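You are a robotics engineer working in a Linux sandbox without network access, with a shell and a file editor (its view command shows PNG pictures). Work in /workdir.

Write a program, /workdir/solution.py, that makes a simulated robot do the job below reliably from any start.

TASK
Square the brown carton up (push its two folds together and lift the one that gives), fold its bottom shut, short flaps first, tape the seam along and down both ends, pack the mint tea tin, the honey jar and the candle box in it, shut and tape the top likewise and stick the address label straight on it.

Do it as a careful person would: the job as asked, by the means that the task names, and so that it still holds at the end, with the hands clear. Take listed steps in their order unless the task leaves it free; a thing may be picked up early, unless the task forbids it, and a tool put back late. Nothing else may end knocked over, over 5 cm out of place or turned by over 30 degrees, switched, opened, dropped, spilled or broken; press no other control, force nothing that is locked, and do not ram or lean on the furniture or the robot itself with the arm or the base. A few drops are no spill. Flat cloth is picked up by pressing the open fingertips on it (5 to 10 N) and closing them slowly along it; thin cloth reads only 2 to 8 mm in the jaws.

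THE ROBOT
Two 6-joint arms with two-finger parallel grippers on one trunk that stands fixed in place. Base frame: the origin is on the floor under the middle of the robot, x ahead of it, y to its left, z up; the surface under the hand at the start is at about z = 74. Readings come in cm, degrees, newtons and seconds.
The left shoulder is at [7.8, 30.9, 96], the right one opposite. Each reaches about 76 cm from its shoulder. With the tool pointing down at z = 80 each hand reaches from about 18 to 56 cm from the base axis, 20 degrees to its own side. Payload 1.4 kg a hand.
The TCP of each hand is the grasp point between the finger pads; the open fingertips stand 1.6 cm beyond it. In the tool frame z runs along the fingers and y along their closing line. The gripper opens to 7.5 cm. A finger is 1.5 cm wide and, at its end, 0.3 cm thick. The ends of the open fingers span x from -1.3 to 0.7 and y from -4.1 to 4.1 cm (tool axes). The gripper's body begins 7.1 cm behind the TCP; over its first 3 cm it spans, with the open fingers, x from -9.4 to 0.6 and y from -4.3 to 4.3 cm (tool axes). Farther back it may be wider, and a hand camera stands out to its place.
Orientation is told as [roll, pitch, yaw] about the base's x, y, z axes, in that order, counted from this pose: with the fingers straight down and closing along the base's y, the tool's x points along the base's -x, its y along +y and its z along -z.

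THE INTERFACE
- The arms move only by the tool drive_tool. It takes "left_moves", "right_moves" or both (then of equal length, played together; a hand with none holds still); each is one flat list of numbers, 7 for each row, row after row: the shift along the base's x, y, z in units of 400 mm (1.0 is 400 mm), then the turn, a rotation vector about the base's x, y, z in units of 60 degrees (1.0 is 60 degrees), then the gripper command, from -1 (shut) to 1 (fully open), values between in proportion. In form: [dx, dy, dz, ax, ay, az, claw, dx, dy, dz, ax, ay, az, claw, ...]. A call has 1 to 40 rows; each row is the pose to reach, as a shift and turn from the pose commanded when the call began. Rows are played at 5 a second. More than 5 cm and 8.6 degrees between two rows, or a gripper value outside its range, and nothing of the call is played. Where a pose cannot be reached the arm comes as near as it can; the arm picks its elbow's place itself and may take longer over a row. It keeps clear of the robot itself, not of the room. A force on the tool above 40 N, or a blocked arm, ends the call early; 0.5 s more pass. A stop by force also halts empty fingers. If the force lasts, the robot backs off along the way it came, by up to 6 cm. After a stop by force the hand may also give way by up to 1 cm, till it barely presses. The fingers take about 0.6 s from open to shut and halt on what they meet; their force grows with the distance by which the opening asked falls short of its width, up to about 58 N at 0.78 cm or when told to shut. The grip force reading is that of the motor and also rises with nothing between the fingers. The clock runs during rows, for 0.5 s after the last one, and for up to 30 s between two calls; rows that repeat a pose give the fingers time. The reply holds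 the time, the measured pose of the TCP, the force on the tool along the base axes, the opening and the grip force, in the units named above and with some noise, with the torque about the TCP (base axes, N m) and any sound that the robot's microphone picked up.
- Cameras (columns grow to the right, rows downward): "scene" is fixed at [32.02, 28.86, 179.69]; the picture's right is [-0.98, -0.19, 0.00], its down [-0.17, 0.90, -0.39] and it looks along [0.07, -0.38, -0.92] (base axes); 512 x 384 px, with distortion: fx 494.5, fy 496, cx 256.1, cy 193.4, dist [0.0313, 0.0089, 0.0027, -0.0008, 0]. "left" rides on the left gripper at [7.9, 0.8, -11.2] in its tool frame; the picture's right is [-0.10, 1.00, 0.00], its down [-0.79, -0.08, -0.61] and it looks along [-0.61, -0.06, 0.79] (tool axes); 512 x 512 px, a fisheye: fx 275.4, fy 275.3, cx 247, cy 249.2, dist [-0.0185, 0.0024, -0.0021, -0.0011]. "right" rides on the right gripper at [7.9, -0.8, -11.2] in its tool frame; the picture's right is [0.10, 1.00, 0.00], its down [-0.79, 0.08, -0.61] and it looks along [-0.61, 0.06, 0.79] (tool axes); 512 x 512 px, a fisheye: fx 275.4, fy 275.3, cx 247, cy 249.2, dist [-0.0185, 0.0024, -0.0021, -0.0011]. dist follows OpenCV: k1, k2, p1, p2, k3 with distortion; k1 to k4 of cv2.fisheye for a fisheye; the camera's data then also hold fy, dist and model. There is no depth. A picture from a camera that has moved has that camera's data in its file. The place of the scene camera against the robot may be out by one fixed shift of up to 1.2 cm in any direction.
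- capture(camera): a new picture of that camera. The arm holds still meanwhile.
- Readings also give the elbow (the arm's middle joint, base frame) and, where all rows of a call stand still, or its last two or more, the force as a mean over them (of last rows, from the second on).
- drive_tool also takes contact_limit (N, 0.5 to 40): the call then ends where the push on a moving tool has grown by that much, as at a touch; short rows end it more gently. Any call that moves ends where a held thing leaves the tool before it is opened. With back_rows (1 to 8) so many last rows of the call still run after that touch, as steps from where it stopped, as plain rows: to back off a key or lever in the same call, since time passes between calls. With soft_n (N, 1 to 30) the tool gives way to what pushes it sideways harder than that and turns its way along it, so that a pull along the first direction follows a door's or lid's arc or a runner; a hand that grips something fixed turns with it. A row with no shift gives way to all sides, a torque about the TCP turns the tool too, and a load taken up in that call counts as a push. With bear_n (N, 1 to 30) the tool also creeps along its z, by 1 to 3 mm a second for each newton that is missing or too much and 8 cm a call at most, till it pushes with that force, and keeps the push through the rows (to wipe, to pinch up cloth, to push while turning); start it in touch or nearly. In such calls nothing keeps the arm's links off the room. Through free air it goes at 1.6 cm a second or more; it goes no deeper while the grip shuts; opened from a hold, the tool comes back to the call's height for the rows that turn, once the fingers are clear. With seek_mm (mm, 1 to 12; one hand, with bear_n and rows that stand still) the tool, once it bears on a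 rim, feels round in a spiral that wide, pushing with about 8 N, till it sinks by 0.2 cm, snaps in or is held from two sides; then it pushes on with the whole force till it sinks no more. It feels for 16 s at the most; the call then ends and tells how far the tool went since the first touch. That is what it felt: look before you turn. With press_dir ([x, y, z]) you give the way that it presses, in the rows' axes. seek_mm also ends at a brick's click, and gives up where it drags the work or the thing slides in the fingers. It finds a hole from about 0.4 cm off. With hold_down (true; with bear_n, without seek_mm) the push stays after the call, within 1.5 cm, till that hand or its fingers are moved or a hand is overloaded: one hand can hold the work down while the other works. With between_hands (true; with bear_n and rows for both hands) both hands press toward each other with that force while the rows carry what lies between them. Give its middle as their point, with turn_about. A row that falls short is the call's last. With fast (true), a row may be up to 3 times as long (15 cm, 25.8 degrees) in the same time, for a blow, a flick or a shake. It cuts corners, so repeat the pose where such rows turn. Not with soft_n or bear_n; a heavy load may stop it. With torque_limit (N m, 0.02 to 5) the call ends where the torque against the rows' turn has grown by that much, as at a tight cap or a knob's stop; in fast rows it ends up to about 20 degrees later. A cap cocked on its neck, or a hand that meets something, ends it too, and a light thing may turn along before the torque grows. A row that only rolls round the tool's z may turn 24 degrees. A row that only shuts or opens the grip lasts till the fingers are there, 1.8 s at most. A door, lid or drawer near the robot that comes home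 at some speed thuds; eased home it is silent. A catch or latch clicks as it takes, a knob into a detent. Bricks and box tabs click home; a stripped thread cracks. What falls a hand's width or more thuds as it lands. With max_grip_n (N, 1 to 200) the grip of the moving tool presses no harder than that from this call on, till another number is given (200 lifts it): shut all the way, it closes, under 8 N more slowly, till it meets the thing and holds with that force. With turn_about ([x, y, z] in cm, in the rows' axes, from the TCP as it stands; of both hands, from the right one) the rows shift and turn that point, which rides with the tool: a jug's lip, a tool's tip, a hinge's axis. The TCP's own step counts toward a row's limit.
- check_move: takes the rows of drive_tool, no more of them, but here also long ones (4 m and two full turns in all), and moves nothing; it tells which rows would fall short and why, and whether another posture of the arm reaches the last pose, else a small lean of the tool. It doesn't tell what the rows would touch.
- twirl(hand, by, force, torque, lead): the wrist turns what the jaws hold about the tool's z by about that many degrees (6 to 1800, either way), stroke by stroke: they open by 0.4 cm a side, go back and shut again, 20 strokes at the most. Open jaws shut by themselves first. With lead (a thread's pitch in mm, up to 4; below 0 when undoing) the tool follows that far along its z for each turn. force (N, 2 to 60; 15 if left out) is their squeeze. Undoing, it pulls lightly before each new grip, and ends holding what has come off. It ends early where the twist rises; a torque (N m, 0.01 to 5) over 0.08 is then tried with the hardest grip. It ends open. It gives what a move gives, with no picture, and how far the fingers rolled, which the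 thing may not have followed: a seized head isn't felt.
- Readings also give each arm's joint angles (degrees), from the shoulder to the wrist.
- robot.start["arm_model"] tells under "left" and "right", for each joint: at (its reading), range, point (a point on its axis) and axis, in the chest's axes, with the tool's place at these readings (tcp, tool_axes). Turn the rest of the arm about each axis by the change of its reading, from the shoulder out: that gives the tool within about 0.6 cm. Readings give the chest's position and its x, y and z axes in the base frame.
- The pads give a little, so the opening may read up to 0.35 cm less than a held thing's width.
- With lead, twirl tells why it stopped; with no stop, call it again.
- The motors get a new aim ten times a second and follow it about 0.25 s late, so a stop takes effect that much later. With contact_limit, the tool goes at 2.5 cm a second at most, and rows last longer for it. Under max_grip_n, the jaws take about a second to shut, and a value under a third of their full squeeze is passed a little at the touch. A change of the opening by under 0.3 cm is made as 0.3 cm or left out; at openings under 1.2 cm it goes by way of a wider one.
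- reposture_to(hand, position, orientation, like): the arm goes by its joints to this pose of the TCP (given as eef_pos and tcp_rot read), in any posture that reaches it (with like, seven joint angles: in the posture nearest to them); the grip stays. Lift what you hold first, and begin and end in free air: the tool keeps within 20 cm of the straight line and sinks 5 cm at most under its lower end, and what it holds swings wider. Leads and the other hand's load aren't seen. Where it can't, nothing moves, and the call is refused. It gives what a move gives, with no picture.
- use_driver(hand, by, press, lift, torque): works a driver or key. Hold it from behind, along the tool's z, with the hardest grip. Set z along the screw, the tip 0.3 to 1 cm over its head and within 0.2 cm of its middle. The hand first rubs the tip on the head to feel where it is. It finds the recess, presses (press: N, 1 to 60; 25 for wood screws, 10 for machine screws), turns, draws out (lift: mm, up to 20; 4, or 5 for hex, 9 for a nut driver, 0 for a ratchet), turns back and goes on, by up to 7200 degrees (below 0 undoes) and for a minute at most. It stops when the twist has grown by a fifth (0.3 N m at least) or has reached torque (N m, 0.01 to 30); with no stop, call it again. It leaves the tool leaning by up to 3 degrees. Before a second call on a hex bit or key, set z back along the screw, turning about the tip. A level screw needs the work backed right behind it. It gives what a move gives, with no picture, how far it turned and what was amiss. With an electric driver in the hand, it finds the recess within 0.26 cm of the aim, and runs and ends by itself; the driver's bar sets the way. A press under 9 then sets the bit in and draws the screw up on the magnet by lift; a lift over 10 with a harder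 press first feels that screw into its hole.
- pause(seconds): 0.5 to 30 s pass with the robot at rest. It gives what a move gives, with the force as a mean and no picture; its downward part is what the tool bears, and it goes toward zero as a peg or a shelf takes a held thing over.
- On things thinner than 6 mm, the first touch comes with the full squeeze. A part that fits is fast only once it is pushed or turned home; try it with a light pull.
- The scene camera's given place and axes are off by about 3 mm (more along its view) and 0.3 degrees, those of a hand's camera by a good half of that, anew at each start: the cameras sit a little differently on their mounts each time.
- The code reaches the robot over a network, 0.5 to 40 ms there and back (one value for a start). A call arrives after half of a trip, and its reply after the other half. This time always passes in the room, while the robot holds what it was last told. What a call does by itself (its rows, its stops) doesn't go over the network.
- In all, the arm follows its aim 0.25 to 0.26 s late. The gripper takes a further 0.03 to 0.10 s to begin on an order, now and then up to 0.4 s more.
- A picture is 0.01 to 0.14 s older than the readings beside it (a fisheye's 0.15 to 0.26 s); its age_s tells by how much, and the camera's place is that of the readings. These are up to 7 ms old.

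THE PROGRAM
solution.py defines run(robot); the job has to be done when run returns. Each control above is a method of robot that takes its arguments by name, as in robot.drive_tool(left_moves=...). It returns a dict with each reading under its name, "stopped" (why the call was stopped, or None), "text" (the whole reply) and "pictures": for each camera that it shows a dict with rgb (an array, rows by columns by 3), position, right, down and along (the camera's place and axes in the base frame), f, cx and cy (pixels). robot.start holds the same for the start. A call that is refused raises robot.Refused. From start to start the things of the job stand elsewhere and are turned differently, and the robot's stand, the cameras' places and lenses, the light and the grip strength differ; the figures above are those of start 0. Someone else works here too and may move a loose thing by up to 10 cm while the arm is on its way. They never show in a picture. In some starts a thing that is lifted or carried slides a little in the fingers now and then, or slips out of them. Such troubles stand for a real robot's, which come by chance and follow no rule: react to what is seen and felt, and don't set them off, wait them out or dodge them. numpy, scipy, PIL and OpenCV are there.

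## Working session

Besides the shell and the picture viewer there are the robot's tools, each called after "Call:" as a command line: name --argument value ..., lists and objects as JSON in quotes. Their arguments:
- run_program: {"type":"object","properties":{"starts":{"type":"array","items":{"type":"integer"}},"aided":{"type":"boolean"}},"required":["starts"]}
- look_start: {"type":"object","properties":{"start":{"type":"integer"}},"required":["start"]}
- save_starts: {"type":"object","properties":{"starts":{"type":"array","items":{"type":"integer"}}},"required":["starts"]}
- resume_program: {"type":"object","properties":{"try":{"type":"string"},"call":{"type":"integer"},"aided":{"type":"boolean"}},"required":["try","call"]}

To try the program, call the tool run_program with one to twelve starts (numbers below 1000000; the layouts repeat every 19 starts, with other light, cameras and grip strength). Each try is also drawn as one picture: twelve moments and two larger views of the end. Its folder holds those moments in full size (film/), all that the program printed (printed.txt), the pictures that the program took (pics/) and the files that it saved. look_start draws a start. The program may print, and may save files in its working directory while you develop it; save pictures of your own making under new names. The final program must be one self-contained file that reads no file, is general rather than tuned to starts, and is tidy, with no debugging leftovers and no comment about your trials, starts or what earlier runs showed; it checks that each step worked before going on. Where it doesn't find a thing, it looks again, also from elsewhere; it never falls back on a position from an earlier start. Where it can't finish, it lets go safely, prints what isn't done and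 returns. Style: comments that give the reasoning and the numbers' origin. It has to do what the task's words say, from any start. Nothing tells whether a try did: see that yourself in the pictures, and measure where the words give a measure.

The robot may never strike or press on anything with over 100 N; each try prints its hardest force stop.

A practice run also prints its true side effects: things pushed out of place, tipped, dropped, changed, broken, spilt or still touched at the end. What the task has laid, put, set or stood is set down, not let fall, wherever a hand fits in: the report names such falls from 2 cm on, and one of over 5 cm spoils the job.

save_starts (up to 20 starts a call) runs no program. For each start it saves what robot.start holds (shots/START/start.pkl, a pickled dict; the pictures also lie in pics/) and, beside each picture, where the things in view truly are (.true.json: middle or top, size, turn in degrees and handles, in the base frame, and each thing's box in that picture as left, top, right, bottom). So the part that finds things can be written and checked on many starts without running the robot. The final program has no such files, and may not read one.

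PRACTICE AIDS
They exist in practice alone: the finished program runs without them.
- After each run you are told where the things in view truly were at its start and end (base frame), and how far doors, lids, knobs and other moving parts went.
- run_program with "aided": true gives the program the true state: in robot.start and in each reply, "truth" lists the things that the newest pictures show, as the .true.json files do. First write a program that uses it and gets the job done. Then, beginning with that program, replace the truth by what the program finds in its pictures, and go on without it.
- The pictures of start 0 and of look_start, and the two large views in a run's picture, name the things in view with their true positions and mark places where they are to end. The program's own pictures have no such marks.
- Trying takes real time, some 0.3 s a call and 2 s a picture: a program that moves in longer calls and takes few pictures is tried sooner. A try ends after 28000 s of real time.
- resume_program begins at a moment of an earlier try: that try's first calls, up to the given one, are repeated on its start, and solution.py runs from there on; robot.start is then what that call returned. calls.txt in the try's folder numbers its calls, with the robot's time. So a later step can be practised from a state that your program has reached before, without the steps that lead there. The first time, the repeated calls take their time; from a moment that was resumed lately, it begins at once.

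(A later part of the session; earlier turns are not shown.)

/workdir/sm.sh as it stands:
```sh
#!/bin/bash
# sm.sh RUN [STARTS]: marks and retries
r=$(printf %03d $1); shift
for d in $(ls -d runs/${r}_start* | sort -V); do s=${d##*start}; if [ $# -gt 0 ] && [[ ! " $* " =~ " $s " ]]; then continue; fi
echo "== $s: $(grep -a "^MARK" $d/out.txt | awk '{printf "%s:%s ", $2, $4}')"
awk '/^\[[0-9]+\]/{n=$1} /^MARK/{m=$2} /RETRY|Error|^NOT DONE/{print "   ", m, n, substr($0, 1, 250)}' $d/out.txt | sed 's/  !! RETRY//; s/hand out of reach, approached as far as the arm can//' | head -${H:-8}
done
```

Call:
run_program --starts '[0,1,2,3,4,6,7,8,9,18]' --aided true

```text
start 0: the program ran to its end; ended at 687 s after 668 calls; force stops 1, the hardest at 40 N; side effects: none; picture: runs/102_start0/film.png
truly, at the start (base frame, cm): brown carton middle [40.9, -18.6, 74.2], turned -93.0 degrees; mint tea tin middle [34.6, 16.5, 78.0], turned -92.0 degrees; brown carton inside top [36.7, -18.4, 81.8], turned -93.0 degrees; honey jar middle [34.4, 9.1, 77.8], turned -92.0 degrees; candle box middle [34.1, 1.7, 77.1], turned -2.0 degrees; address label middle [53.9, 17.1, 81.5], turned -107.0 degrees; brown carton back bottom flap middle [31.4, -33.1, 75.1], turned to 0.0 degrees (shut 90.0, open 0.0); brown carton front bottom flap middle [32.3, -18.1, 74.2], turned to 0.0 degrees (shut 90.0, open 0.0); brown carton left bottom flap middle [32.9, -14.7, 74.8], turned to 0.0 degrees (shut 90.0, open 0.0); brown carton back wall middle [40.0, -33.6, 75.1], turned to 178.0 degrees (shut 90.0, open 0.0); brown carton left wall middle [41.1, -15.1, 74.8], turned to 2.0 degrees (shut 90.0, open 0.0); brown carton back top flap middle [48.7, -34.1, 75.1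], turned to 0.0 degrees (shut 90.0, open 0.0); brown carton front top flap middle [49.5, -19.1, 74.2], turned to 0.0 degrees (shut 90.0, open 0.0); brown carton left top flap middle [49.3, -15.6, 74.8], turned to 0.0 degrees (shut 90.0, open 0.0); red tape gun middle [44.3, -52.2, 76.9], turned -7.0 degrees; gift tray middle [34.4, 9.1, 74.7], turned -92.0 degrees
truly, at the end (base frame, cm): brown carton middle [36.0, -26.3, 86.0], turned -19.0 degrees; mint tea tin middle [34.6, 16.5, 78.0], turned -92.0 degrees; brown carton inside top [38.4, -19.1, 90.4], turned -19.0 degrees; honey jar middle [34.4, 9.1, 77.8], turned -92.0 degrees; candle box middle [34.2, 1.7, 77.1], turned -1.0 degrees; address label middle [53.9, 17.1, 81.5], turned -107.0 degrees; brown carton front bottom flap middle [36.9, -23.5, 93.1], turned to 53.3 degrees (shut 90.0, open 0.0); brown carton left bottom flap middle [31.7, -17.0, 90.2], turned to 95.1 degrees (shut 90.0, open 0.0); brown carton back bottom flap middle [41.4, -12.5, 94.9], turned to 4.7 degrees (shut 90.0, open 0.0); brown carton right bottom flap middle [45.8, -21.5, 90.2], turned to 95.7 degrees (shut 90.0, open 0.0); brown carton left wall middle [28.2, -15.5, 86.2], turned to 87.4 degrees (shut 90.0, open 0.0); brown carton back wall middle [41.6, -12.0, 86.3], turned to 92.6 degrees (shut 90.0, open 0.0); brown carton front top flap middle [35.4, -28.0, 77.9], turned to -31.8 degrees (shut 90.0, open 0.0); brown carton left top flap middle [28.2, -15.3, 77.9], turned to -1.6 degrees (shut 90.0, open 0.0); brown carton back top flap middle [41.9, -11.2, 77.7], turned to -9.2 degrees (shut 90.0, open 0.0); gift tray middle [34.4, 9.1, 74.7], turned -92.0 degrees
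truly, parts that move: brown carton back bottom flap turns from 90 (shut) to 0 (open) degrees: 0 at the start, -38.5 to 23.2 on the way, 4.7 at the end; brown carton front bottom flap turns from 90 (shut) to 0 (open) degrees: 0 at the start, -55.5 to 90.6 on the way, 53.3 at the end; brown carton left bottom flap turns from 90 (shut) to 0 (open) degrees: 0 at the start, -0.2 to 156.8 on the way, 95.1 at the end; brown carton back wall turns from 90 (shut) to 0 (open) degrees: 178 at the start, 45 to 178 on the way, 92.6 at the end; brown carton left wall turns from 90 (shut) to 0 (open) degrees: 2 at the start, 2 to 135 on the way, 87.4 at the end; brown carton back top flap turns from 90 (shut) to 0 (open) degrees: 0 at the start, -20.3 to 1.4 on the way, -9.2 at the end; brown carton front top flap turns from 90 (shut) to 0 (open) degrees: 0 at the start, -72.1 to 3 on the way, -31.8 at the end; brown carton left top flap turns from 90 (shut) to 0 (open) degrees: 0 at the start, -1.6 to 0.8 on the way, -1.6 at the end
EXC
wall 867 cpu 47

start 1: the program ran to its end; ended at 660 s after 660 calls; force stops 0; side effects: parcel gun is still touched; picture: runs/102_start1/film.png
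truly, at the start (base frame, cm): mint tea tin middle [26.2, 20.3, 78.0], turned -75.0 degrees; brown carton inside top [29.2, -16.3, 81.8], turned -116.0 degrees; honey jar middle [28.1, 13.2, 77.8], turned -75.0 degrees; candle box middle [30.0, 6.0, 77.1], turned 15.0 degrees; address label middle [45.9, 7.9, 81.5], turned -99.0 degrees; brown carton back top flap middle [34.1, -35.4, 75.1], turned to 0.0 degrees (shut 90.0, open 0.0); brown carton front top flap middle [40.7, -22.0, 74.2], turned to 0.0 degrees (shut 90.0, open 0.0); brown carton back wall middle [26.3, -31.6, 75.1], turned to 178.0 degrees (shut 90.0, open 0.0); brown carton left top flap middle [42.0, -18.7, 74.8], turned to 0.0 degrees (shut 90.0, open 0.0); brown carton left wall middle [34.6, -15.0, 74.8], turned to 2.0 degrees (shut 90.0, open 0.0); gift tray middle [28.1, 13.2, 74.7], turned -75.0 degrees; brown carton back bottom flap middle [18.6, -27.7, 75.1], turned to 0.0 degrees (shut 90.0, open 0.0); brown carton front bottom flap middle [25.3, -14.3, 74.2], turned to 0.0 degrees (shut 90.0, open 0.0); brown carton left bottom flap middle [27.2, -11.3, 74.8], turned to 0.0 degrees (shut 90.0, open 0.0); label feeder middle [48.5, 7.6, 77.7], turned -99.0 degrees; leaflet middle [67.0, -26.2, 87.3], turned -100.0 degrees
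truly, at the end (base frame, cm): brown carton middle [33.9, -21.4, 86.4], turned -63.0 degrees; mint tea tin middle [26.2, 20.3, 78.0], turned -75.0 degrees; brown carton inside top [40.7, -17.9, 90.6], turned -63.0 degrees; honey jar middle [28.1, 13.2, 77.8], turned -75.0 degrees; candle box middle [30.0, 6.0, 77.1], turned 15.0 degrees; address label middle [45.9, 7.9, 81.5], turned -99.0 degrees; red tape gun middle [35.2, -63.9, 82.7], turned 6.0 degrees; yellow t-shirt middle [51.7, -83.7, 76.3], its own corners (two of the hem, then the upper outer ends) [[53.7, -92.5, 74.2], [59.6, -85.5, 75.5], [60.5, -78.1, 75.1], [41.6, -87.1, 74.1]], the middle of its top edge [55.0, -72.9, 75.4], 24% lying open; brown carton right top flap middle [45.9, -28.2, 78.2], turned to 0.9 degrees (shut 90.0, open 0.0); gift tray middle [28.1, 13.2, 74.7], turned -75.0 degrees; brown carton right bottom flap middle [44.3, -24.8, 90.4], turned to 96.0 degrees (shut 90.0, open 0.0)
truly, parts that move: brown carton back top flap turns from 90 (shut) to 0 (open) degrees: 0 at the start, -0.6 to 4.2 on the way, 1.8 at the end; brown carton front top flap turns from 90 (shut) to 0 (open) degrees: 0 at the start, -4.8 to 3.1 on the way, -1.1 at the end; brown carton back wall turns from 90 (shut) to 0 (open) degrees: 178 at the start, 45 to 178 on the way, 92.6 at the end; brown carton left top flap turns from 90 (shut) to 0 (open) degrees: 0 at the start, -1.4 to 0.6 on the way, -1.3 at the end; brown carton left wall turns from 90 (shut) to 0 (open) degrees: 2 at the start, 2 to 135 on the way, 87.4 at the end; brown carton back bottom flap turns from 90 (shut) to 0 (open) degrees: 0 at the start, -51.7 to 80.1 on the way, 39.9 at the end; brown carton front bottom flap turns from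 90 (shut) to 0 (open) degrees: 0 at the start, -53.5 to 90.4 on the way, 53.3 at the end; brown carton left bottom flap turns from 90 (shut) to 0 (open) degrees: 0 at the start, 0 to 154.8 on the way, 93.6 at the end
EXC
wall 831 cpu 45

start 2: the program ran to its end; ended at 1045 s after 981 calls; force stops 0; side effects: parcel front top is still touched; parcel back top is still touched; picture: runs/102_start2/film.png
truly, at the start (base frame, cm): brown carton middle [33.2, -12.8, 74.2], turned -94.0 degrees; mint tea tin middle [28.1, 5.7, 78.0], turned 95.0 degrees; brown carton inside top [29.0, -12.5, 81.8], turned -94.0 degrees; honey jar middle [27.5, 13.1, 77.8], turned 95.0 degrees; candle box middle [26.8, 20.5, 77.1], turned -175.0 degrees; address label middle [42.4, 10.8, 81.5], turned -73.0 degrees; brown carton left wall middle [33.5, -9.3, 74.8], turned to 2.0 degrees (shut 90.0, open 0.0); gift tray middle [27.5, 13.1, 74.7], turned 95.0 degrees; brown carton left bottom flap middle [25.3, -8.7, 74.8], turned to 0.0 degrees (shut 90.0, open 0.0); brown carton front bottom flap middle [24.6, -12.2, 74.2], turned to 0.0 degrees (shut 90.0, open 0.0); label feeder middle [44.9, 11.6, 77.7], turned -73.0 degrees; brown carton left top flap middle [41.7, -9.9, 74.8], turned to 0.0 degrees (shut 90.0, open 0.0); brown carton front top flap middle [41.8, -13.4, 74.2], turned to 0.0 degrees (shut 90.0, open 0.0); brown carton back wall middle [32.1, -27.8, 75.1], turned to 178.0 degrees (shut 90.0, open 0.0); brown carton back bottom flap middle [23.5, -27.1, 75.1], turned to 0.0 degrees (shut 90.0, open 0.0); brown carton back top flap middle [40.7, -28.4, 75.1], turned to 0.0 degrees (shut 90.0, open 0.0)
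truly, at the end (base frame, cm): brown carton middle [43.6, -10.7, 79.0], turned -46.0 degrees; mint tea tin middle [28.1, 5.7, 78.0], turned 95.0 degrees; brown carton inside top [38.0, -16.0, 74.8], turned -46.0 degrees; honey jar middle [27.5, 13.1, 77.8], turned 95.0 degrees; candle box middle [26.8, 20.5, 77.1], turned -175.0 degrees; address label middle [42.4, 10.8, 81.5], turned -73.0 degrees; brown carton front top flap middle [43.6, -10.7, 87.6], turned to -0.1 degrees (shut 90.0, open 0.0); brown carton back top flap middle [34.3, -20.4, 87.0], turned to 32.0 degrees (shut 90.0, open 0.0); brown carton back wall middle [32.9, -21.8, 79.0], turned to 92.0 degrees (shut 90.0, open 0.0); brown carton left top flap middle [30.4, -8.2, 87.2], turned to -1.2 degrees (shut 90.0, open 0.0); brown carton front bottom flap middle [40.8, -13.4, 74.2], turned to 90.3 degrees (shut 90.0, open 0.0); brown carton back bottom flap middle [35.6, -19.1, 74.2], turned to 90.0 degrees (shut 90.0, open 0.0); brown carton left wall middle [30.4, -8.2, 79.0], turned to 88.0 degrees (shut 90.0, open 0.0); brown carton right top flap middle [46.0, -24.3, 87.2], turned to -0.6 degrees (shut 90.0, open 0.0); brown carton left bottom flap middle [33.2, -10.9, 74.7], turned to 92.2 degrees (shut 90.0, open 0.0); brown carton right wall middle [46.0, -24.3, 79.0], turned to 88.0 degrees (shut 90.0, open 0.0)
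truly, parts that move: brown carton left wall turns from 90 (shut) to 0 (open) degrees: 2 at the start, 2 to 135 on the way, 88 at the end; brown carton left bottom flap turns from 90 (shut) to 0 (open) degrees: 0 at the start, 0 to 157.9 on the way, 92.2 at the end; brown carton front bottom flap turns from 90 (shut) to 0 (open) degrees: 0 at the start, -55.7 to 90.7 on the way, 90.3 at the end; brown carton left top flap turns from 90 (shut) to 0 (open) degrees: 0 at the start, -1.4 to 3.2 on the way, -1.2 at the end; brown carton front top flap turns from 90 (shut) to 0 (open) degrees: 0 at the start, -10.6 to 3.4 on the way, -0.1 at the end; brown carton back wall turns from 90 (shut) to 0 (open) degrees: 178 at the start, 45 to 178 on the way, 92 at the end; brown carton back bottom flap turns from 90 (shut) to 0 (open) degrees: 0 at the start, -50.8 to 90.1 on the way, 90 at the end; brown carton back top flap turns from 90 (shut) to 0 (open) degrees: 0 at the start, -0.8 to 62.8 on the way, 32 at the end
EXC
wall 1365 cpu 76

start 3: the program ran to its end; ended at 658 s after 650 calls; force stops 0; side effects: parcel gun is still touched; picture: runs/102_start3/film.png
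truly, at the start (base frame, cm): brown carton middle [37.5, -16.0, 74.2], turned -90.0 degrees; mint tea tin middle [31.1, 2.7, 78.0], turned 95.0 degrees; brown carton inside top [33.3, -16.0, 81.8], turned -90.0 degrees; honey jar middle [30.4, 10.1, 77.8], turned 95.0 degrees; candle box middle [29.7, 17.5, 77.1], turned -175.0 degrees; address label middle [49.4, 12.0, 81.5], turned -90.0 degrees; gift tray middle [30.4, 10.1, 74.7], turned 95.0 degrees; brown carton back wall middle [37.5, -31.0, 75.1], turned to 178.0 degrees (shut 90.0, open 0.0); brown carton back bottom flap middle [28.9, -31.0, 75.1], turned to 0.0 degrees (shut 90.0, open 0.0); brown carton right wall middle [37.5, -34.5, 74.4], turned to 2.0 degrees (shut 90.0, open 0.0); brown carton front bottom flap middle [28.9, -16.0, 74.2], turned to 0.0 degrees (shut 90.0, open 0.0); brown carton left wall middle [37.5, -12.5, 74.8], turned to 2.0 degrees (shut 90.0, open 0.0); brown carton back top flap middle [46.2, -31.0, 75.1], turned to 0.0 degrees (shut 90.0, open 0.0); brown carton right bottom flap middle [29.3, -34.5, 74.4], turned to -0.0 degrees (shut 90.0, open 0.0); brown carton left bottom flap middle [29.3, -12.5, 74.8], turned to 0.0 degrees (shut 90.0, open 0.0); brown carton front top flap middle [46.2, -16.0, 74.2], turned to 0.0 degrees (shut 90.0, open 0.0)
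truly, at the end (base frame, cm): brown carton middle [33.7, -23.3, 86.4], turned -57.0 degrees; mint tea tin middle [31.1, 2.7, 78.0], turned 95.0 degrees; brown carton inside top [40.1, -19.1, 90.6], turned -57.0 degrees; honey jar middle [30.4, 10.1, 77.8], turned 95.0 degrees; candle box middle [29.7, 17.5, 77.1], turned -175.0 degrees; address label middle [49.4, 12.0, 81.5], turned -90.0 degrees; red tape gun middle [40.3, -60.6, 82.9], turned 19.0 degrees; yellow t-shirt middle [56.7, -78.7, 76.3], its own corners (two of the hem, then the upper outer ends) [[58.7, -87.5, 74.2], [64.6, -80.5, 75.5], [65.5, -73.1, 75.1], [46.6, -82.2, 74.1]], the middle of its top edge [60.0, -67.9, 75.4], 24% lying open; brown carton right wall middle [46.4, -28.8, 86.4], turned to 87.6 degrees (shut 90.0, open 0.0); brown carton right top flap middle [46.3, -28.7, 78.2], turned to 0.9 degrees (shut 90.0, open 0.0); brown carton right bottom flap middle [44.4, -25.5, 90.4], turned to 96.8 degrees (shut 90.0, open 0.0); brown carton front top flap middle [33.6, -23.4, 77.8], turned to -1.2 degrees (shut 90.0, open 0.0); brown carton front bottom flap middle [36.2, -21.7, 93.5], turned to 53.3 degrees (shut 90.0, open 0.0)
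truly, parts that move: brown carton back wall turns from 90 (shut) to 0 (open) degrees: 178 at the start, 45 to 178 on the way, 92.4 at the end; brown carton back bottom flap turns from 90 (shut) to 0 (open) degrees: 0 at the start, -52 to 80.2 on the way, 46.4 at the end; brown carton right wall turns from 90 (shut) to 0 (open) degrees: 2 at the start, 2 to 135 on the way, 87.6 at the end; brown carton front bottom flap turns from 90 (shut) to 0 (open) degrees: 0 at the start, -55.3 to 90.4 on the way, 53.3 at the end; brown carton left wall turns from 90 (shut) to 0 (open) degrees: 2 at the start, 2 to 135 on the way, 87.6 at the end; brown carton back top flap turns from 90 (shut) to 0 (open) degrees: 0 at the start, -1 to 5.6 on the way, 1.7 at the end; brown carton right bottom flap turns from 90 (shut) to 0 (open) degrees: -0 at the start, -0.1 to 160.3 on the way, 96.8 at the end; brown carton left bottom flap turns from 90 (shut) to 0 (open) degrees: 0 at the start, 0 to 153.8 on the way, 93 at the end
EXC
wall 829 cpu 44

start 4: the program ran to its end; ended at 600 s after 553 calls; force stops 0; side effects: none; picture: runs/102_start4/film.png
truly, at the start (base frame, cm): brown carton middle [39.3, -21.0, 74.2], turned -99.0 degrees; mint tea tin middle [34.9, 15.4, 78.0], turned -81.0 degrees; brown carton inside top [35.1, -20.4, 81.8], turned -99.0 degrees; honey jar middle [36.0, 8.1, 77.8], turned -81.0 degrees; candle box middle [37.1, 0.8, 77.1], turned 9.0 degrees; address label middle [54.2, 9.6, 81.5], turned -85.0 degrees; brown carton left bottom flap middle [31.7, -16.2, 74.8], turned to 0.0 degrees (shut 90.0, open 0.0); brown carton front bottom flap middle [30.7, -19.6, 74.2], turned to 0.0 degrees (shut 90.0, open 0.0); brown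 carton left wall middle [39.8, -17.6, 74.8], turned to 2.0 degrees (shut 90.0, open 0.0); brown carton back bottom flap middle [28.4, -34.4, 75.1], turned to 0.0 degrees (shut 90.0, open 0.0); brown carton back wall middle [36.9, -35.8, 75.1], turned to 178.0 degrees (shut 90.0, open 0.0); brown carton left top flap middle [48.0, -18.9, 74.8], turned to 0.0 degrees (shut 90.0, open 0.0); brown carton front top flap middle [47.8, -22.4, 74.2], turned to 0.0 degrees (shut 90.0, open 0.0); brown carton back top flap middle [45.4, -37.2, 75.1], turned to 0.0 degrees (shut 90.0, open 0.0); gift tray middle [36.0, 8.1, 74.7], turned -81.0 degrees
truly, at the end (base frame, cm): brown carton middle [35.8, -21.7, 86.4], turned -60.0 degrees; mint tea tin middle [34.9, 15.4, 78.0], turned -81.0 degrees; brown carton inside top [42.5, -17.9, 90.6], turned -60.0 degrees; honey jar middle [36.0, 8.1, 77.8], turned -81.0 degrees; candle box middle [37.1, 0.8, 77.1], turned 9.0 degrees; address label middle [54.2, 9.6, 81.5], turned -85.0 degrees; brown carton front bottom flap middle [38.5, -20.2, 93.5], turned to 53.4 degrees (shut 90.0, open 0.0); brown carton left bottom flap middle [38.8, -11.8, 90.7], turned to 91.5 degrees (shut 90.0, open 0.0); brown carton right bottom flap middle [46.5, -24.5, 90.4], turned to 96.3 degrees (shut 90.0, open 0.0); brown carton back bottom flap middle [47.0, -16.0, 93.8], turned to 48.3 degrees (shut 90.0, open 0.0); brown carton left wall middle [37.0, -8.5, 86.4], turned to 87.4 degrees (shut 90.0, open 0.0); brown carton right wall middle [48.3, -27.8, 86.4], turned to 87.4 degrees (shut 90.0, open 0.0); brown carton front top flap middle [35.8, -21.7, 77.8], turned to -0.6 degrees (shut 90.0, open 0.0); brown carton back wall middle [49.4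, -14.6, 86.4], turned to 92.6 degrees (shut 90.0, open 0.0); brown carton left top flap middle [37.0, -8.4, 78.2], turned to -1.2 degrees (shut 90.0, open 0.0); brown carton right top flap middle [48.2, -27.8, 78.2], turned to 0.7 degrees (shut 90.0, open 0.0)
truly, parts that move: brown carton left bottom flap turns from 90 (shut) to 0 (open) degrees: 0 at the start, -1.5 to 151.3 on the way, 91.5 at the end; brown carton front bottom flap turns from 90 (shut) to 0 (open) degrees: 0 at the start, -51.4 to 90.5 on the way, 53.4 at the end; brown carton left wall turns from 90 (shut) to 0 (open) degrees: 2 at the start, 2 to 135 on the way, 87.4 at the end; brown carton back bottom flap turns from 90 (shut) to 0 (open) degrees: 0 at the start, -55.3 to 82.8 on the way, 48.3 at the end; brown carton back wall turns from 90 (shut) to 0 (open) degrees: 178 at the start, 45 to 178 on the way, 92.6 at the end; brown carton left top flap turns from 90 (shut) to 0 (open) degrees: 0 at the start, -2.3 to 0.8 on the way, -1.2 at the end; brown carton front top flap turns from 90 (shut) to 0 (open) degrees: 0 at the start, -9.9 to 2.9 on the way, -0.6 at the end; brown carton back top flap turns from 90 (shut) to 0 (open) degrees: 0 at the start, -0.3 to 14.5 on the way, 1.2 at the end
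EXC
wall 757 cpu 49

start 6: the program ran to its end; ended at 797 s after 790 calls; force stops 0; side effects: parcel gun is still touched; picture: runs/102_start6/film.png
truly, at the start (base frame, cm): mint tea tin middle [35.4, 23.8, 78.0], turned -97.0 degrees; brown carton inside top [45.4, -23.2, 81.8], turned -91.0 degrees; honey jar middle [34.5, 16.4, 77.8], turned -97.0 degrees; candle box middle [33.5, 9.1, 77.1], turned -7.0 degrees; address label middle [48.7, 3.5, 81.5], turned -83.0 degrees; brown carton left bottom flap middle [41.4, -19.6, 74.8], turned to 0.0 degrees (shut 90.0, open 0.0); brown carton front bottom flap middle [40.9, -23.1, 74.2], turned to 0.0 degrees (shut 90.0, open 0.0); brown carton left wall middle [49.6, -19.7, 74.8], turned to 2.0 degrees (shut 90.0, open 0.0); brown carton back bottom flap middle [40.7, -38.1, 75.1], turned to 0.0 degrees (shut 90.0, open 0.0); gift tray middle [34.5, 16.4, 74.7], turned -97.0 degrees; brown carton back wall middle [49.3, -38.2, 75.1], turned to 178.0 degrees (shut 90.0, open 0.0); brown carton left top flap middle [57.9, -19.9, 74.8], turned to 0.0 degrees (shut 90.0, open 0.0); brown carton front top flap middle [58.2, -23.4, 74.2], turned to 0.0 degrees (shut 90.0, open 0.0); label feeder middle [51.3, 3.8, 77.7], turned -83.0 degrees; brown carton back top flap middle [57.9, -38.4, 75.1], turned to 0.0 degrees (shut 90.0, open 0.0); leaflet middle [76.8, -26.5, 87.3], turned -93.0 degrees
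truly, at the end (base frame, cm): brown carton middle [35.8, -22.6, 86.4], turned -53.0 degrees; mint tea tin middle [35.4, 23.8, 78.0], turned -97.0 degrees; brown carton inside top [42.0, -18.0, 90.6], turned -53.0 degrees; honey jar middle [34.5, 16.4, 77.8], turned -97.0 degrees; candle box middle [33.5, 9.1, 77.1], turned -7.0 degrees; address label middle [48.7, 3.5, 81.5], turned -83.0 degrees; red tape gun middle [53.7, -38.0, 109.5], turned 118.0 degrees; brown carton right bottom flap middle [46.7, -24.1, 90.6], turned to 93.6 degrees (shut 90.0, open 0.0); brown carton right wall middle [48.9, -27.2, 86.4], turned to 87.5 degrees (shut 90.0, open 0.0); brown carton front bottom flap middle [38.9, -20.3, 91.2], turned to 90.3 degrees (shut 90.0, open 0.0); brown carton back bottom flap middle [45.5, -16.2, 91.2], turned to 90.4 degrees (shut 90.0, open 0.0); brown carton back wall middle [48.6, -13.9, 86.4], turned to 92.5 degrees (shut 90.0, open 0.0); brown carton left bottom flap middle [37.7, -12.4, 90.7], turned to 92.0 degrees (shut 90.0, open 0.0); leaflet middle [76.8, -26.5, 87.3], turned -93.0 degrees; gift tray middle [34.5, 16.4, 74.7], turned -97.0 degrees; brown carton front top flap middle [35.9, -22.5, 77.8], turned to 1.1 degrees (shut 90.0, open 0.0)
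truly, parts that move: brown carton left bottom flap turns from 90 (shut) to 0 (open) degrees: 0 at the start, 0 to 152.1 on the way, 92 at the end; brown carton front bottom flap turns from 90 (shut) to 0 (open) degrees: 0 at the start, -55.6 to 90.4 on the way, 90.3 at the end; brown carton left wall turns from 90 (shut) to 0 (open) degrees: 2 at the start, 2 to 135 on the way, 87.5 at the end; brown carton back bottom flap turns from 90 (shut) to 0 (open) degrees: 0 at the start, -50.6 to 90.4 on the way, 90.4 at the end; brown carton back wall turns from 90 (shut) to 0 (open) degrees: 178 at the start, 45 to 178 on the way, 92.5 at the end; brown carton left top flap turns from 90 (shut) to 0 (open) degrees: 0 at the start, -1 to 0 on the way, -1 at the end; brown carton front top flap turns from 90 (shut) to 0 (open) degrees: 0 at the start, -5.5 to 3 on the way, 1.1 at the end; brown carton back top flap turns from 90 (shut) to 0 (open) degrees: 0 at the start, -0.6 to 7.4 on the way, -0.5 at the end
EXC
wall 1064 cpu 49

start 7: the program ran to its end; ended at 768 s after 764 calls; force stops 0; side effects: parcel gun is still touched; picture: runs/102_start7/film.png
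truly, at the start (base frame, cm): brown carton middle [29.7, -19.0, 74.2], turned -93.0 degrees; mint tea tin middle [31.7, 10.4, 78.0], turned 114.0 degrees; brown carton inside top [25.5, -18.7, 81.8], turned -93.0 degrees; honey jar middle [28.8, 17.1, 77.8], turned 114.0 degrees; candle box middle [25.8, 23.9, 77.1], turned -156.0 degrees; address label middle [44.7, 3.8, 81.5], turned -92.0 degrees; gift tray middle [28.8, 17.1, 74.7], turned 114.0 degrees; brown carton left wall middle [29.9, -15.5, 74.8], turned to 2.0 degrees (shut 90.0, open 0.0); brown carton left bottom flap middle [21.7, -15.0, 74.8], turned to 0.0 degrees (shut 90.0, open 0.0); brown carton left top flap middle [38.2, -15.9, 74.8], turned to 0.0 degrees (shut 90.0, open 0.0); label feeder middle [47.2, 3.7, 77.7], turned -92.0 degrees; brown carton front bottom flap middle [21.1, -18.5, 74.2], turned to 0.0 degrees (shut 90.0, open 0.0); brown carton front top flap middle [38.4, -19.5, 74.2], turned to 0.0 degrees (shut 90.0, open 0.0); brown carton back wall middle [28.9, -33.9, 75.1], turned to 178.0 degrees (shut 90.0, open 0.0); brown carton back bottom flap middle [20.3, -33.4, 75.1], turned to 0.0 degrees (shut 90.0, open 0.0); brown carton back top flap middle [37.5, -34.4, 75.1], turned to 0.0 degrees (shut 90.0, open 0.0)
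truly, at the end (base frame, cm): brown carton middle [34.7, -23.0, 86.4], turned -68.0 degrees; mint tea tin middle [31.7, 10.4, 78.0], turned 114.0 degrees; brown carton inside top [41.8, -20.0, 90.6], turned -68.0 degrees; honey jar middle [28.8, 17.1, 77.8], turned 114.0 degrees; candle box middle [25.8, 23.9, 77.1], turned -156.0 degrees; address label middle [44.7, 3.8, 81.5], turned -92.0 degrees; red tape gun middle [49.9, -41.5, 109.6], turned 102.0 degrees; brown carton right bottom flap middle [44.7, -26.9, 90.6], turned to 94.0 degrees (shut 90.0, open 0.0); brown carton right wall middle [46.1, -30.4, 86.4], turned to 89.6 degrees (shut 90.0, open 0.0); brown carton front bottom flap middle [38.3, -21.5, 91.2], turned to 90.5 degrees (shut 90.0, open 0.0); brown carton back bottom flap middle [45.4, -18.6, 91.2], turned to 90.1 degrees (shut 90.0, open 0.0); brown carton back wall middle [49.0, -17.2, 86.4], turned to 90.4 degrees (shut 90.0, open 0.0); leaflet middle [62.8, -26.2, 87.3], turned -81.0 degrees; brown carton left bottom flap middle [39.0, -13.3, 90.6], turned to 93.7 degrees (shut 90.0, open 0.0); brown carton right top flap middle [46.1, -30.4, 78.2], turned to 0.4 degrees (shut 90.0, open 0.0); gift tray middle [28.8, 17.1, 74.7], turned 114.0 degrees
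truly, parts that move: brown carton left wall turns from 90 (shut) to 0 (open) degrees: 2 at the start, 2 to 135 on the way, 89.6 at the end; brown carton left bottom flap turns from 90 (shut) to 0 (open) degrees: 0 at the start, 0 to 154 on the way, 93.7 at the end; brown carton left top flap turns from 90 (shut) to 0 (open) degrees: 0 at the start, -1.4 to 3.1 on the way, -1.2 at the end; brown carton front bottom flap turns from 90 (shut) to 0 (open) degrees: 0 at the start, -53.9 to 90.6 on the way, 90.5 at the end; brown carton front top flap turns from 90 (shut) to 0 (open) degrees: 0 at the start, -2.6 to 4.2 on the way, 0.4 at the end; brown carton back wall turns from 90 (shut) to 0 (open) degrees: 178 at the start, 45 to 178 on the way, 90.4 at the end; brown carton back bottom flap turns from 90 (shut) to 0 (open) degrees: 0 at the start, -51.3 to 90.1 on the way, 90.1 at the end; brown carton back top flap turns from 90 (shut) to 0 (open) degrees: 0 at the start, -2.6 to 12.1 on the way, 0.4 at the end
EXC
wall 1086 cpu 48

start 8: the program ran to its end; ended at 334 s after 309 calls; force stops 1, the hardest at 40 N; side effects: none; picture: runs/102_start8/film.png
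truly, at the start (base frame, cm): mint tea tin middle [26.8, 19.5, 78.0], turned -85.0 degrees; brown carton inside top [30.8, -17.6, 81.8], turned -119.0 degrees; honey jar middle [27.4, 12.1, 77.8], turned -85.0 degrees; candle box middle [28.1, 4.8, 77.1], turned 5.0 degrees; address label middle [43.6, 6.5, 81.5], turned -94.0 degrees; gift tray middle [27.4, 12.1, 74.7], turned -85.0 degrees; brown carton left bottom flap middle [29.0, -12.6, 74.8], turned to 0.0 degrees (shut 90.0, open 0.0); brown carton front bottom flap middle [26.9, -15.5, 74.2], turned to 0.0 degrees (shut 90.0, open 0.0); brown carton left wall middle [36.2, -16.6, 74.8], turned to 2.0 degrees (shut 90.0, open 0.0); label feeder middle [46.2, 6.4, 77.7], turned -94.0 degrees; brown carton back bottom flap middle [19.6, -28.5, 75.1], turned to 0.0 degrees (shut 90.0, open 0.0); brown carton left top flap middle [43.4, -20.7, 74.8], turned to 0.0 degrees (shut 90.0, open 0.0); brown carton back wall middle [27.1, -32.8, 75.1], turned to 178.0 degrees (shut 90.0, open 0.0); brown carton front top flap middle [42.0, -23.9, 74.2], turned to 0.0 degrees (shut 90.0, open 0.0); brown carton back top flap middle [34.6, -37.0, 75.1], turned to 0.0 degrees (shut 90.0, open 0.0); leaflet middle [65.5, -7.0, 87.3], turned -90.0 degrees
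truly, at the end (base frame, cm): brown carton middle [38.5, -21.9, 74.2], turned -90.0 degrees; mint tea tin middle [26.8, 19.5, 78.0], turned -85.0 degrees; brown carton inside top [34.3, -22.0, 81.8], turned -90.0 degrees; candle box middle [28.1, 4.8, 77.1], turned 5.0 degrees; address label middle [43.6, 6.5, 81.5], turned -94.0 degrees; brown carton right wall middle [38.7, -40.4, 74.4], turned to 2.0 degrees (shut 90.0, open 0.0); brown carton left wall middle [38.5, -18.4, 74.8], turned to 2.0 degrees (shut 90.0, open 0.0); red tape gun middle [37.9, -63.3, 76.9], turned 18.0 degrees; brown carton right bottom flap middle [30.4, -40.5, 74.4], turned to -0.0 degrees (shut 90.0, open 0.0); brown carton left bottom flap middle [30.2, -18.5, 74.8], turned to 0.0 degrees (shut 90.0, open 0.0); brown carton back wall middle [38.6, -36.9, 75.1], turned to 178.0 degrees (shut 90.0, open 0.0); brown carton left top flap middle [46.7, -18.3, 74.8], turned to 0.0 degrees (shut 90.0, open 0.0); brown carton back top flap middle [47.3, -36.8, 75.1], turned to 0.0 degrees (shut 90.0, open 0.0); brown carton back bottom flap middle [30.0, -37.0, 75.1], turned to 0.0 degrees (shut 90.0, open 0.0); label feeder middle [46.2, 6.4, 77.7], turned -94.0 degrees; brown carton front bottom flap middle [29.9, -22.0, 74.2], turned to 0.0 degrees (shut 90.0, open 0.0)
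truly, parts that move: brown carton left bottom flap turns from 90 (shut) to 0 (open) degrees: 0 at the start, 0 to 0 on the way, 0 at the end; brown carton front bottom flap turns from 90 (shut) to 0 (open) degrees: 0 at the start, 0 to 0 on the way, 0 at the end; brown carton left wall turns from 90 (shut) to 0 (open) degrees: 2 at the start, 2 to 2 on the way, 2 at the end; brown carton back bottom flap turns from 90 (shut) to 0 (open) degrees: 0 at the start, 0 to 0 on the way, 0 at the end; brown carton left top flap turns from 90 (shut) to 0 (open) degrees: 0 at the start, 0 to 0 on the way, 0 at the end; brown carton back wall turns from 90 (shut) to 0 (open) degrees: 178 at the start, 178 to 178 on the way, 178 at the end; brown carton front top flap turns from 90 (shut) to 0 (open) degrees: 0 at the start, 0 to 0 on the way, 0 at the end; brown carton back top flap turns from 90 (shut) to 0 (open) degrees: 0 at the start, 0 to 0 on the way, 0 at the end
EXC
wall 414 cpu 24

start 9: the program ran to its end; ended at 650 s after 659 calls; force stops 0; side effects: parcel gun is still touched; picture: runs/102_start9/film.png
truly, at the start (base frame, cm): brown carton middle [34.6, -24.7, 74.2], turned -117.0 degrees; mint tea tin middle [27.6, 5.9, 78.0], turned 96.0 degrees; brown carton inside top [30.9, -22.8, 81.8], turned -117.0 degrees; honey jar middle [26.8, 13.2, 77.8], turned 96.0 degrees; candle box middle [26.0, 20.6, 77.1], turned -174.0 degrees; address label middle [44.8, 10.1, 81.5], turned -92.0 degrees; brown carton left wall middle [36.2, -21.6, 74.8], turned to 2.0 degrees (shut 90.0, open 0.0); brown carton left bottom flap middle [28.9, -17.8, 74.8], turned to 0.0 degrees (shut 90.0, open 0.0); brown carton front bottom flap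 middle [26.9, -20.7, 74.2], turned to 0.0 degrees (shut 90.0, open 0.0); brown carton left top flap middle [43.5, -25.3, 74.8], turned to 0.0 degrees (shut 90.0, open 0.0); brown carton front top flap middle [42.3, -28.6, 74.2], turned to 0.0 degrees (shut 90.0, open 0.0); brown carton back wall middle [27.8, -38.0, 75.1], turned to 178.0 degrees (shut 90.0, open 0.0); brown carton back bottom flap middle [20.1, -34.1, 75.1], turned to 0.0 degrees (shut 90.0, open 0.0); brown carton back top flap middle [35.4, -42.0, 75.1], turned to 0.0 degrees (shut 90.0, open 0.0); leaflet middle [62.2, -22.2, 87.3], turned -92.0 degrees; gift tray middle [26.8, 13.2, 74.7], turned 96.0 degrees
truly, at the end (base frame, cm): brown carton middle [32.4, -22.2, 86.4], turned -64.0 degrees; mint tea tin middle [27.6, 5.9, 78.0], turned 96.0 degrees; brown carton inside top [39.3, -18.9, 90.6], turned -64.0 degrees; candle box middle [26.0, 20.6, 77.1], turned -174.0 degrees; address label middle [44.8, 10.1, 81.5], turned -92.0 degrees; red tape gun middle [48.9, -40.9, 109.5], turned 104.0 degrees; brown carton back bottom flap middle [43.0, -17.8, 91.2], turned to 90.4 degrees (shut 90.0, open 0.0); brown carton front bottom flap middle [35.8, -20.6, 91.2], turned to 90.4 degrees (shut 90.0, open 0.0); brown carton back wall middle [46.5, -16.1, 86.4], turned to 92.5 degrees (shut 90.0, open 0.0); brown carton left bottom flap middle [36.1, -12.6, 90.5], turned to 94.1 degrees (shut 90.0, open 0.0); leaflet middle [62.2, -22.2, 87.3], turned -92.0 degrees; gift tray middle [26.8, 13.2, 74.7], turned 96.0 degrees; brown carton back top flap middle [46.5, -16.1, 77.8], turned to -0.5 degrees (shut 90.0, open 0.0); brown carton front top flap middle [32.4, -22.2, 77.8], turned to 1.2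 degrees (shut 90.0, open 0.0); brown carton left wall middle [34.6, -9.1, 86.4], turned to 87.5 degrees (shut 90.0, open 0.0)
truly, parts that move: brown carton left wall turns from 90 (shut) to 0 (open) degrees: 2 at the start, 2 to 135 on the way, 87.5 at the end; brown carton left bottom flap turns from 90 (shut) to 0 (open) degrees: 0 at the start, 0 to 155.6 on the way, 94.1 at the end; brown carton front bottom flap turns from 90 (shut) to 0 (open) degrees: 0 at the start, -53 to 90.5 on the way, 90.4 at the end; brown carton left top flap turns from 90 (shut) to 0 (open) degrees: 0 at the start, -2.3 to 0.9 on the way, -1.3 at the end; brown carton front top flap turns from 90 (shut) to 0 (open) degrees: 0 at the start, -5.7 to 2.9 on the way, 1.2 at the end; brown carton back wall turns from 90 (shut) to 0 (open) degrees: 178 at the start, 45 to 178 on the way, 92.5 at the end; brown carton back bottom flap turns from 90 (shut) to 0 (open) degrees: 0 at the start, -51.8 to 90.5 on the way, 90.4 at the end; brown carton back top flap turns from 90 (shut) to 0 (open) degrees: 0 at the start, -0.7 to 5.3 on the way, -0.5 at the end
EXC
wall 882 cpu 41

start 18: the program ran to its end; ended at 542 s after 514 calls; force stops 0; side effects: none; picture: runs/102_start18/film.png
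truly, at the start (base frame, cm): brown carton middle [40.7, -8.1, 74.2], turned -85.0 degrees; mint tea tin middle [31.5, 24.4, 78.0], turned -90.0 degrees; brown carton inside top [36.5, -8.5, 81.8], turned -85.0 degrees; honey jar middle [31.5, 17.0, 77.8], turned -90.0 degrees; candle box middle [31.5, 9.6, 77.1], turned 0.0 degrees; address label middle [49.4, 17.0, 81.5], turned -90.0 degrees; brown carton front bottom flap middle [32.1, -8.8, 74.2], turned to 0.0 degrees (shut 90.0, open 0.0); brown carton left bottom flap middle [32.2, -5.3, 74.8], turned to 0.0 degrees (shut 90.0, open 0.0); brown carton left wall middle [40.4, -4.6, 74.8], turned to 2.0 degrees (shut 90.0, open 0.0); brown carton back bottom flap middle [33.3, -23.8, 75.1], turned to 0.0 degrees (shut 90.0, open 0.0); brown carton back wall middle [41.9, -23.1, 75.1], turned to 178.0 degrees (shut 90.0, open 0.0); brown carton left top flap middle [48.7, -4.0, 74.8], turned to 0.0 degrees (shut 90.0, open 0.0); brown carton front top flap middle [49.3, -7.4, 74.2], turned to 0.0 degrees (shut 90.0, open 0.0); brown carton back top flap middle [50.5, -22.4, 75.1], turned to 0.0 degrees (shut 90.0, open 0.0); gift tray middle [31.5, 17.0, 74.7], turned -90.0 degrees; leaflet middle [69.0, -15.0, 87.3], turned -90.0 degrees
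truly, at the end (base frame, cm): brown carton middle [33.2, -28.5, 86.4], turned -55.0 degrees; mint tea tin middle [31.5, 24.4, 78.0], turned -90.0 degrees; brown carton inside top [39.5, -24.1, 90.6], turned -55.0 degrees; honey jar middle [31.5, 17.0, 77.8], turned -90.0 degrees; candle box middle [31.5, 9.6, 77.1], turned 0.0 degrees; address label middle [49.4, 17.0, 81.5], turned -90.0 degrees; brown carton front bottom flap middle [35.7, -26.7, 93.5], turned to 53.5 degrees (shut 90.0, open 0.0); brown carton right bottom flap middle [43.9, -30.3, 90.6], turned to 92.8 degrees (shut 90.0, open 0.0); brown carton left bottom flap middle [35.3, -18.2, 90.3], turned to 97.2 degrees (shut 90.0, open 0.0); brown carton back bottom flap middle [43.6, -21.8, 93.5], turned to 53.2 degrees (shut 90.0, open 0.0); brown carton left wall middle [33.3, -15.1, 86.4], turned to 88.3 degrees (shut 90.0, open 0.0); brown carton front top flap middle [33.2, -28.4, 77.8], turned to 1.0 degrees (shut 90.0, open 0.0); brown carton back wall middle [46.1, -20.1, 86.4], turned to 91.7 degrees (shut 90.0, open 0.0); brown carton right top flap middle [45.9, -33.5, 78.2], turned to 0.8 degrees (shut 90.0, open 0.0); brown carton left top flap middle [33.2, -15.0, 78.2], turned to -1.3 degrees (shut 90.0, open 0.0); brown carton back top flap middle [46.0, -20.2, 77.8], turned to 1.8 degrees (shut 90.0, open 0.0)
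truly, parts that move: brown carton front bottom flap turns from 90 (shut) to 0 (open) degrees: 0 at the start, -51.9 to 90.7 on the way, 53.5 at the end; brown carton left bottom flap turns from 90 (shut) to 0 (open) degrees: 0 at the start, -2.6 to 160.5 on the way, 97.2 at the end; brown carton left wall turns from 90 (shut) to 0 (open) degrees: 2 at the start, 2 to 135 on the way, 88.3 at the end; brown carton back bottom flap turns from 90 (shut) to 0 (open) degrees: 0 at the start, -53.8 to 90.6 on the way, 53.2 at the end; brown carton back wall turns from 90 (shut) to 0 (open) degrees: 178 at the start, 45 to 178 on the way, 91.7 at the end; brown carton left top flap turns from 90 (shut) to 0 (open) degrees: 0 at the start, -1.4 to 0 on the way, -1.3 at the end; brown carton front top flap turns from 90 (shut) to 0 (open) degrees: 0 at the start, 0 to 3.8 on the way, 1 at the end; brown carton back top flap turns from 90 (shut) to 0 (open) degrees: 0 at the start, -0.5 to 2 on the way, 1.8 at the end
EXC
wall 726 cpu 41
```

```bash
cd /workdir && ./sm.sh 102 | cut -c1-230
```

```text
== 0: survey:121 aside:153 open:225 square:305 
    aside [168]  stopped in row 11 (left hand): the force on the tool passed its limit at 40 N (the readings are from after the stop); the commanded pose is now the measured one ['open_carton', 'go', 'follow', 'play', 'drive', 'dr
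    square [310]  right hand would fall short: row 28, 29, 30, 31, 32 (row 28: joint 6 at its end (1 is at the shoulder); short by 0.5 cm and 167.0 degrees; another posture of the arm reaches the last pose) ['fold_bottom', 'fold_s
    square [511]  the left hand is held up ['fold_bottom', 'fold_shut', 'push_flaps', 'follow']
    square [567]  left hand would fall short: row 31, 32 (row 31: joint 6 at its end (1 is at the shoulder); short by 0.9 cm and 102.0 degrees; another posture of the arm reaches the last pose) ['fold_bottom', 'fold_shut', 'push_f
    square [666]  the long flaps do not stay as they are bent ['fold_bottom', 'fold_shut']
== 1: survey:121 aside:151 open:200 square:280 bottom:512 
    square [285]  right hand would fall short: row 30, 31, 32, 33, 34, 35, 36 (row 30: joint 6 at its end (1 is at the shoulder); short by 0.6 cm and 163.0 degrees; another posture of the arm reaches the last pose) ['fold_bottom',
    bottom [535]  right hand would fall short: row 30 (row 30: joint 6 at its end (1 is at the shoulder); short by 1.5 cm and 218.0 degrees; another posture of the arm reaches the last pose) ['tape_seam', 'travel', 'play', 'drive'
    bottom [578]  right hand would fall short: row 27 (row 27: joint 6 at its end (1 is at the shoulder); short by 1.4 cm and 213.0 degrees; another posture of the arm reaches the last pose) ['tape_seam', 'travel', 'play', 'drive'
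    bottom [617]  right hand would fall short: row 27 (row 27: joint 6 at its end (1 is at the shoulder); short by 1.3 cm and 207.0 degrees; another posture of the arm reaches the last pose) ['tape_seam', 'travel', 'play', 'drive'
    bottom [660]  right hand would fall short: row 27 (row 27: joint 6 at its end (1 is at the shoulder); short by 1.5 cm and 220.0 degrees; another posture of the arm reaches the last pose) ['tape_seam', 'travel', 'play', 'drive'
== 2: survey:121 aside:153 open:200 square:280 bottom:583 tape:750 over:903 
    square [285]  right hand would fall short: row 28, 29, 30, 31 (row 28: joint 6 at its end (1 is at the shoulder); short by 0.9 cm and 163.0 degrees; another posture of the arm reaches the last pose) ['fold_bottom', 'fold_shut'
    square [498]  the left hand is held up ['fold_bottom', 'fold_shut', 'push_flaps', 'follow']
    tape [780]  the carton does not tip over ['turn_over', 'tip_over']
    tape [792]  no hand can tip the carton over ['turn_over', 'tip_over', 'approach', 'hover', 'best_hand']
    tape [835]  the carton does not tip over ['turn_over', 'tip_over']
    over [912]  a finger met the edge of the carton's flap ['open_top', 'spread_flaps', '__init__', 'take_flaps']
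    over [933]  a finger met the edge of the carton's flap ['open_top', 'spread_flaps', '__init__', 'take_flaps']
    over [956]  the fingers missed the carton's flap ['open_top', 'spread_flaps', '__init__', 'take_flaps']
== 3: survey:121 aside:151 open:198 square:278 bottom:504 
    square [283]  right hand would fall short: row 28, 29, 30, 31, 32 (row 28: joint 6 at its end (1 is at the shoulder); short by 0.5 cm and 150.0 degrees; another posture of the arm reaches the last pose) ['fold_bottom', 'fold_s
    bottom [527]  right hand would fall short: row 28 (row 28: joint 6 at its end (1 is at the shoulder); short by 1.1 cm and 213.0 degrees; another posture of the arm reaches the last pose) ['tape_seam', 'travel', 'play', 'drive'
    bottom [570]  right hand would fall short: row 28 (row 28: joint 4 at its end (1 is at the shoulder); short by 1.2 cm and 216.0 degrees; another posture of the arm reaches the last pose) ['tape_seam', 'travel', 'play', 'drive'
    bottom [609]  right hand would fall short: row 29 (row 29: joint 6 at its end (1 is at the shoulder); short by 1.4 cm and 209.0 degrees; another posture of the arm reaches the last pose) ['tape_seam', 'travel', 'play', 'drive'
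    bottom [650]  right hand would fall short: row 30 (row 30: joint 4, 6 at its end (1 is at the shoulder); short by 1.7 cm and 214.0 degrees; another posture of the arm reaches the last pose) ['tape_seam', 'travel', 'play', 'dri
== 4: survey:121 aside:153 open:200 square:295 bottom:541 
    open [237]  the left arm cannot reach [ 46. -21. 101.] ['square_up', 'set_square', 'shear', '__init__', 'take_flaps', 'follow']
    square [300]  right hand would fall short: row 28, 29, 30, 31, 32, 33 (row 28: joint 6 at its end (1 is at the shoulder); short by 0.4 cm and 155.0 degrees; another posture of the arm reaches the last pose) ['fold_bottom', 'fo
    square [318]  right hand would fall short: row 36, 37, 38, 39 (row 36: joint 6 at its end (1 is at the shoulder); short by 0.6 cm and 153.0 degrees; another posture of the arm reaches the last pose) ['fold_bottom', 'fold_shut'
    bottom [544]  left hand would fall short: row 27 (row 27: joint 6 at its end (1 is at the shoulder); short by 1.3 cm and 254.0 degrees; another posture of the arm reaches the last pose) ['tape_seam', 'park', 'travel', 'play', 
    bottom [547]  left hand would fall short: row 27 (row 27: joint 6 at its end (1 is at the shoulder); short by 1.3 cm and 254.0 degrees; another posture of the arm reaches the last pose) ['withdraw', 'park', 'travel', 'play', '
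    bottom [550]  left hand would fall short: row 27 (row 27: joint 6 at its end (1 is at the shoulder); short by 1.3 cm and 254.0 degrees; another posture of the arm reaches the last pose) ['withdraw', 'park', 'travel', 'play', '
    bottom [553]  left hand would fall short: row 27 (row 27: joint 6 at its end (1 is at the shoulder); short by 1.3 cm and 254.0 degrees; another posture of the arm reaches the last pose) ['withdraw', 'park', 'travel', 'play', '
== 6: survey:121 aside:155 open:250 square:328 bottom:554 
    aside [188]  the carton does not open ['open_carton']
    square [333]  right hand would fall short: row 31, 32, 33, 34, 35, 36, 37 (row 31: joint 6 at its end (1 is at the shoulder); short by 0.6 cm and 169.0 degrees; another posture of the arm reaches the last pose) ['fold_bottom',
    bottom [577]  right hand would fall short: row 32 (row 32: joint 6 at its end (1 is at the shoulder); short by 1.8 cm and 217.0 degrees; another posture of the arm reaches the last pose) ['tape_seam', 'travel', 'play', 'drive'
    bottom [620]  right hand would fall short: row 29 (row 29: joint 6 at its end (1 is at the shoulder); short by 1.3 cm and 213.0 degrees; another posture of the arm reaches the last pose) ['tape_seam', 'travel', 'play', 'drive'
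    bottom [783]  right hand would fall short: row 29 (row 29: the arm can't take that pose from this posture; short by 1.4 cm and 219.0 degrees; another posture of the arm reaches the last pose) ['tape_seam', 'set_down', 'travel'
    bottom [790]  right hand would fall short: row 30 (row 30: the arm can't take that pose from this posture; short by 1.6 cm and 219.0 degrees; another posture of the arm reaches the last pose) ['withdraw', 'set_down', 'travel',
== 7: survey:121 aside:151 open:198 square:290 bottom:506 
    open [202]  there is no room for the right arm ['square_up', 'stand_up', 'carry', 'approach', 'bring', 'travel', 'find_path']
    open [210]  there is no room for the right arm ['square_up', 'stand_up', 'carry', 'approach', 'bring', 'travel', 'find_path']
    bottom [612]  right hand would fall short: row 30, 31 (row 30: joint 4 at its end (1 is at the shoulder); short by 1.2 cm and 185.0 degrees; another posture of the arm reaches the last pose) ['tape_seam', 'set_down', 'travel',
    bottom [750]  right hand would fall short: row 33, 34 (row 33: joint 4 at its end (1 is at the shoulder); short by 1.0 cm and 180.0 degrees; another posture of the arm reaches the last pose) ['tape_seam', 'set_down', 'travel',
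    bottom [759]  right hand would fall short: row 30, 31 (row 30: joint 4 at its end (1 is at the shoulder); short by 1.4 cm and 179.0 degrees; another posture of the arm reaches the last pose) ['withdraw', 'set_down', 'travel', 
    bottom [764]  right hand would fall short: row 34, 35 (row 34: joint 4 at its end (1 is at the shoulder); short by 1.2 cm and 186.0 degrees; another posture of the arm reaches the last pose) ['withdraw', 'set_down', 'travel', 
== 8: survey:121 aside:155 
    aside [190]  the carton does not open ['open_carton']
    aside [238]  the carton does not open ['open_carton']
    aside [266]  stopped in row 3 (left hand): the force on the tool passed its limit at 40 N (the readings are from after the stop); the commanded pose is now the measured one ['open_carton', 'go', 'follow', 'play', 'drive', 'dri
    aside [309]  the carton does not open ['open_carton']
== 9: survey:121 aside:153 open:200 square:276 bottom:490 
    bottom [513]  right hand would fall short: row 33 (row 33: joint 4, 6 at its end (1 is at the shoulder); short by 1.0 cm and 208.0 degrees; another posture of the arm reaches the last pose) ['tape_seam', 'travel', 'play', 'dri
    bottom [645]  right hand would fall short: row 28 (row 28: joint 4 at its end (1 is at the shoulder); short by 1.1 cm and 198.0 degrees; another posture of the arm reaches the last pose) ['tape_seam', 'set_down', 'travel', 'pl
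    bottom [654]  right hand would fall short: row 35, 36 (row 35: joint 4, 6 at its end (1 is at the shoulder); short by 1.1 cm and 186.0 degrees; another posture of the arm reaches the last pose) ['withdraw', 'set_down', 'travel
    bottom [659]  right hand would fall short: row 29 (row 29: joint 4, 6 at its end (1 is at the shoulder); short by 1.2 cm and 187.0 degrees; another posture of the arm reaches the last pose) ['withdraw', 'set_down', 'travel', '
== 18: survey:121 aside:151 open:198 square:274 bottom:502 
    square [279]  right hand would fall short: row 28, 29, 30, 31, 32, 33, 34, 35 (row 28: joint 6 at its end (1 is at the shoulder); short by 0.4 cm and 155.0 degrees; another posture of the arm reaches the last pose) ['fold_bott
    bottom [505]  left hand would fall short: row 28 (row 28: joint 6 at its end (1 is at the shoulder); short by 1.3 cm and 252.0 degrees; another posture of the arm reaches the last pose) ['tape_seam', 'park', 'travel', 'play', 
    bottom [508]  left hand would fall short: row 28 (row 28: joint 6 at its end (1 is at the shoulder); short by 1.3 cm and 252.0 degrees; another posture of the arm reaches the last pose) ['withdraw', 'park', 'travel', 'play', '
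    bottom [511]  left hand would fall short: row 28 (row 28: joint 6 at its end (1 is at the shoulder); short by 1.3 cm and 252.0 degrees; another posture of the arm reaches the last pose) ['withdraw', 'park', 'travel', 'play', '
    bottom [514]  left hand would fall short: row 28 (row 28: joint 6 at its end (1 is at the shoulder); short by 1.3 cm and 252.0 degrees; another posture of the arm reaches the last pose) ['withdraw', 'park', 'travel', 'play', '
```

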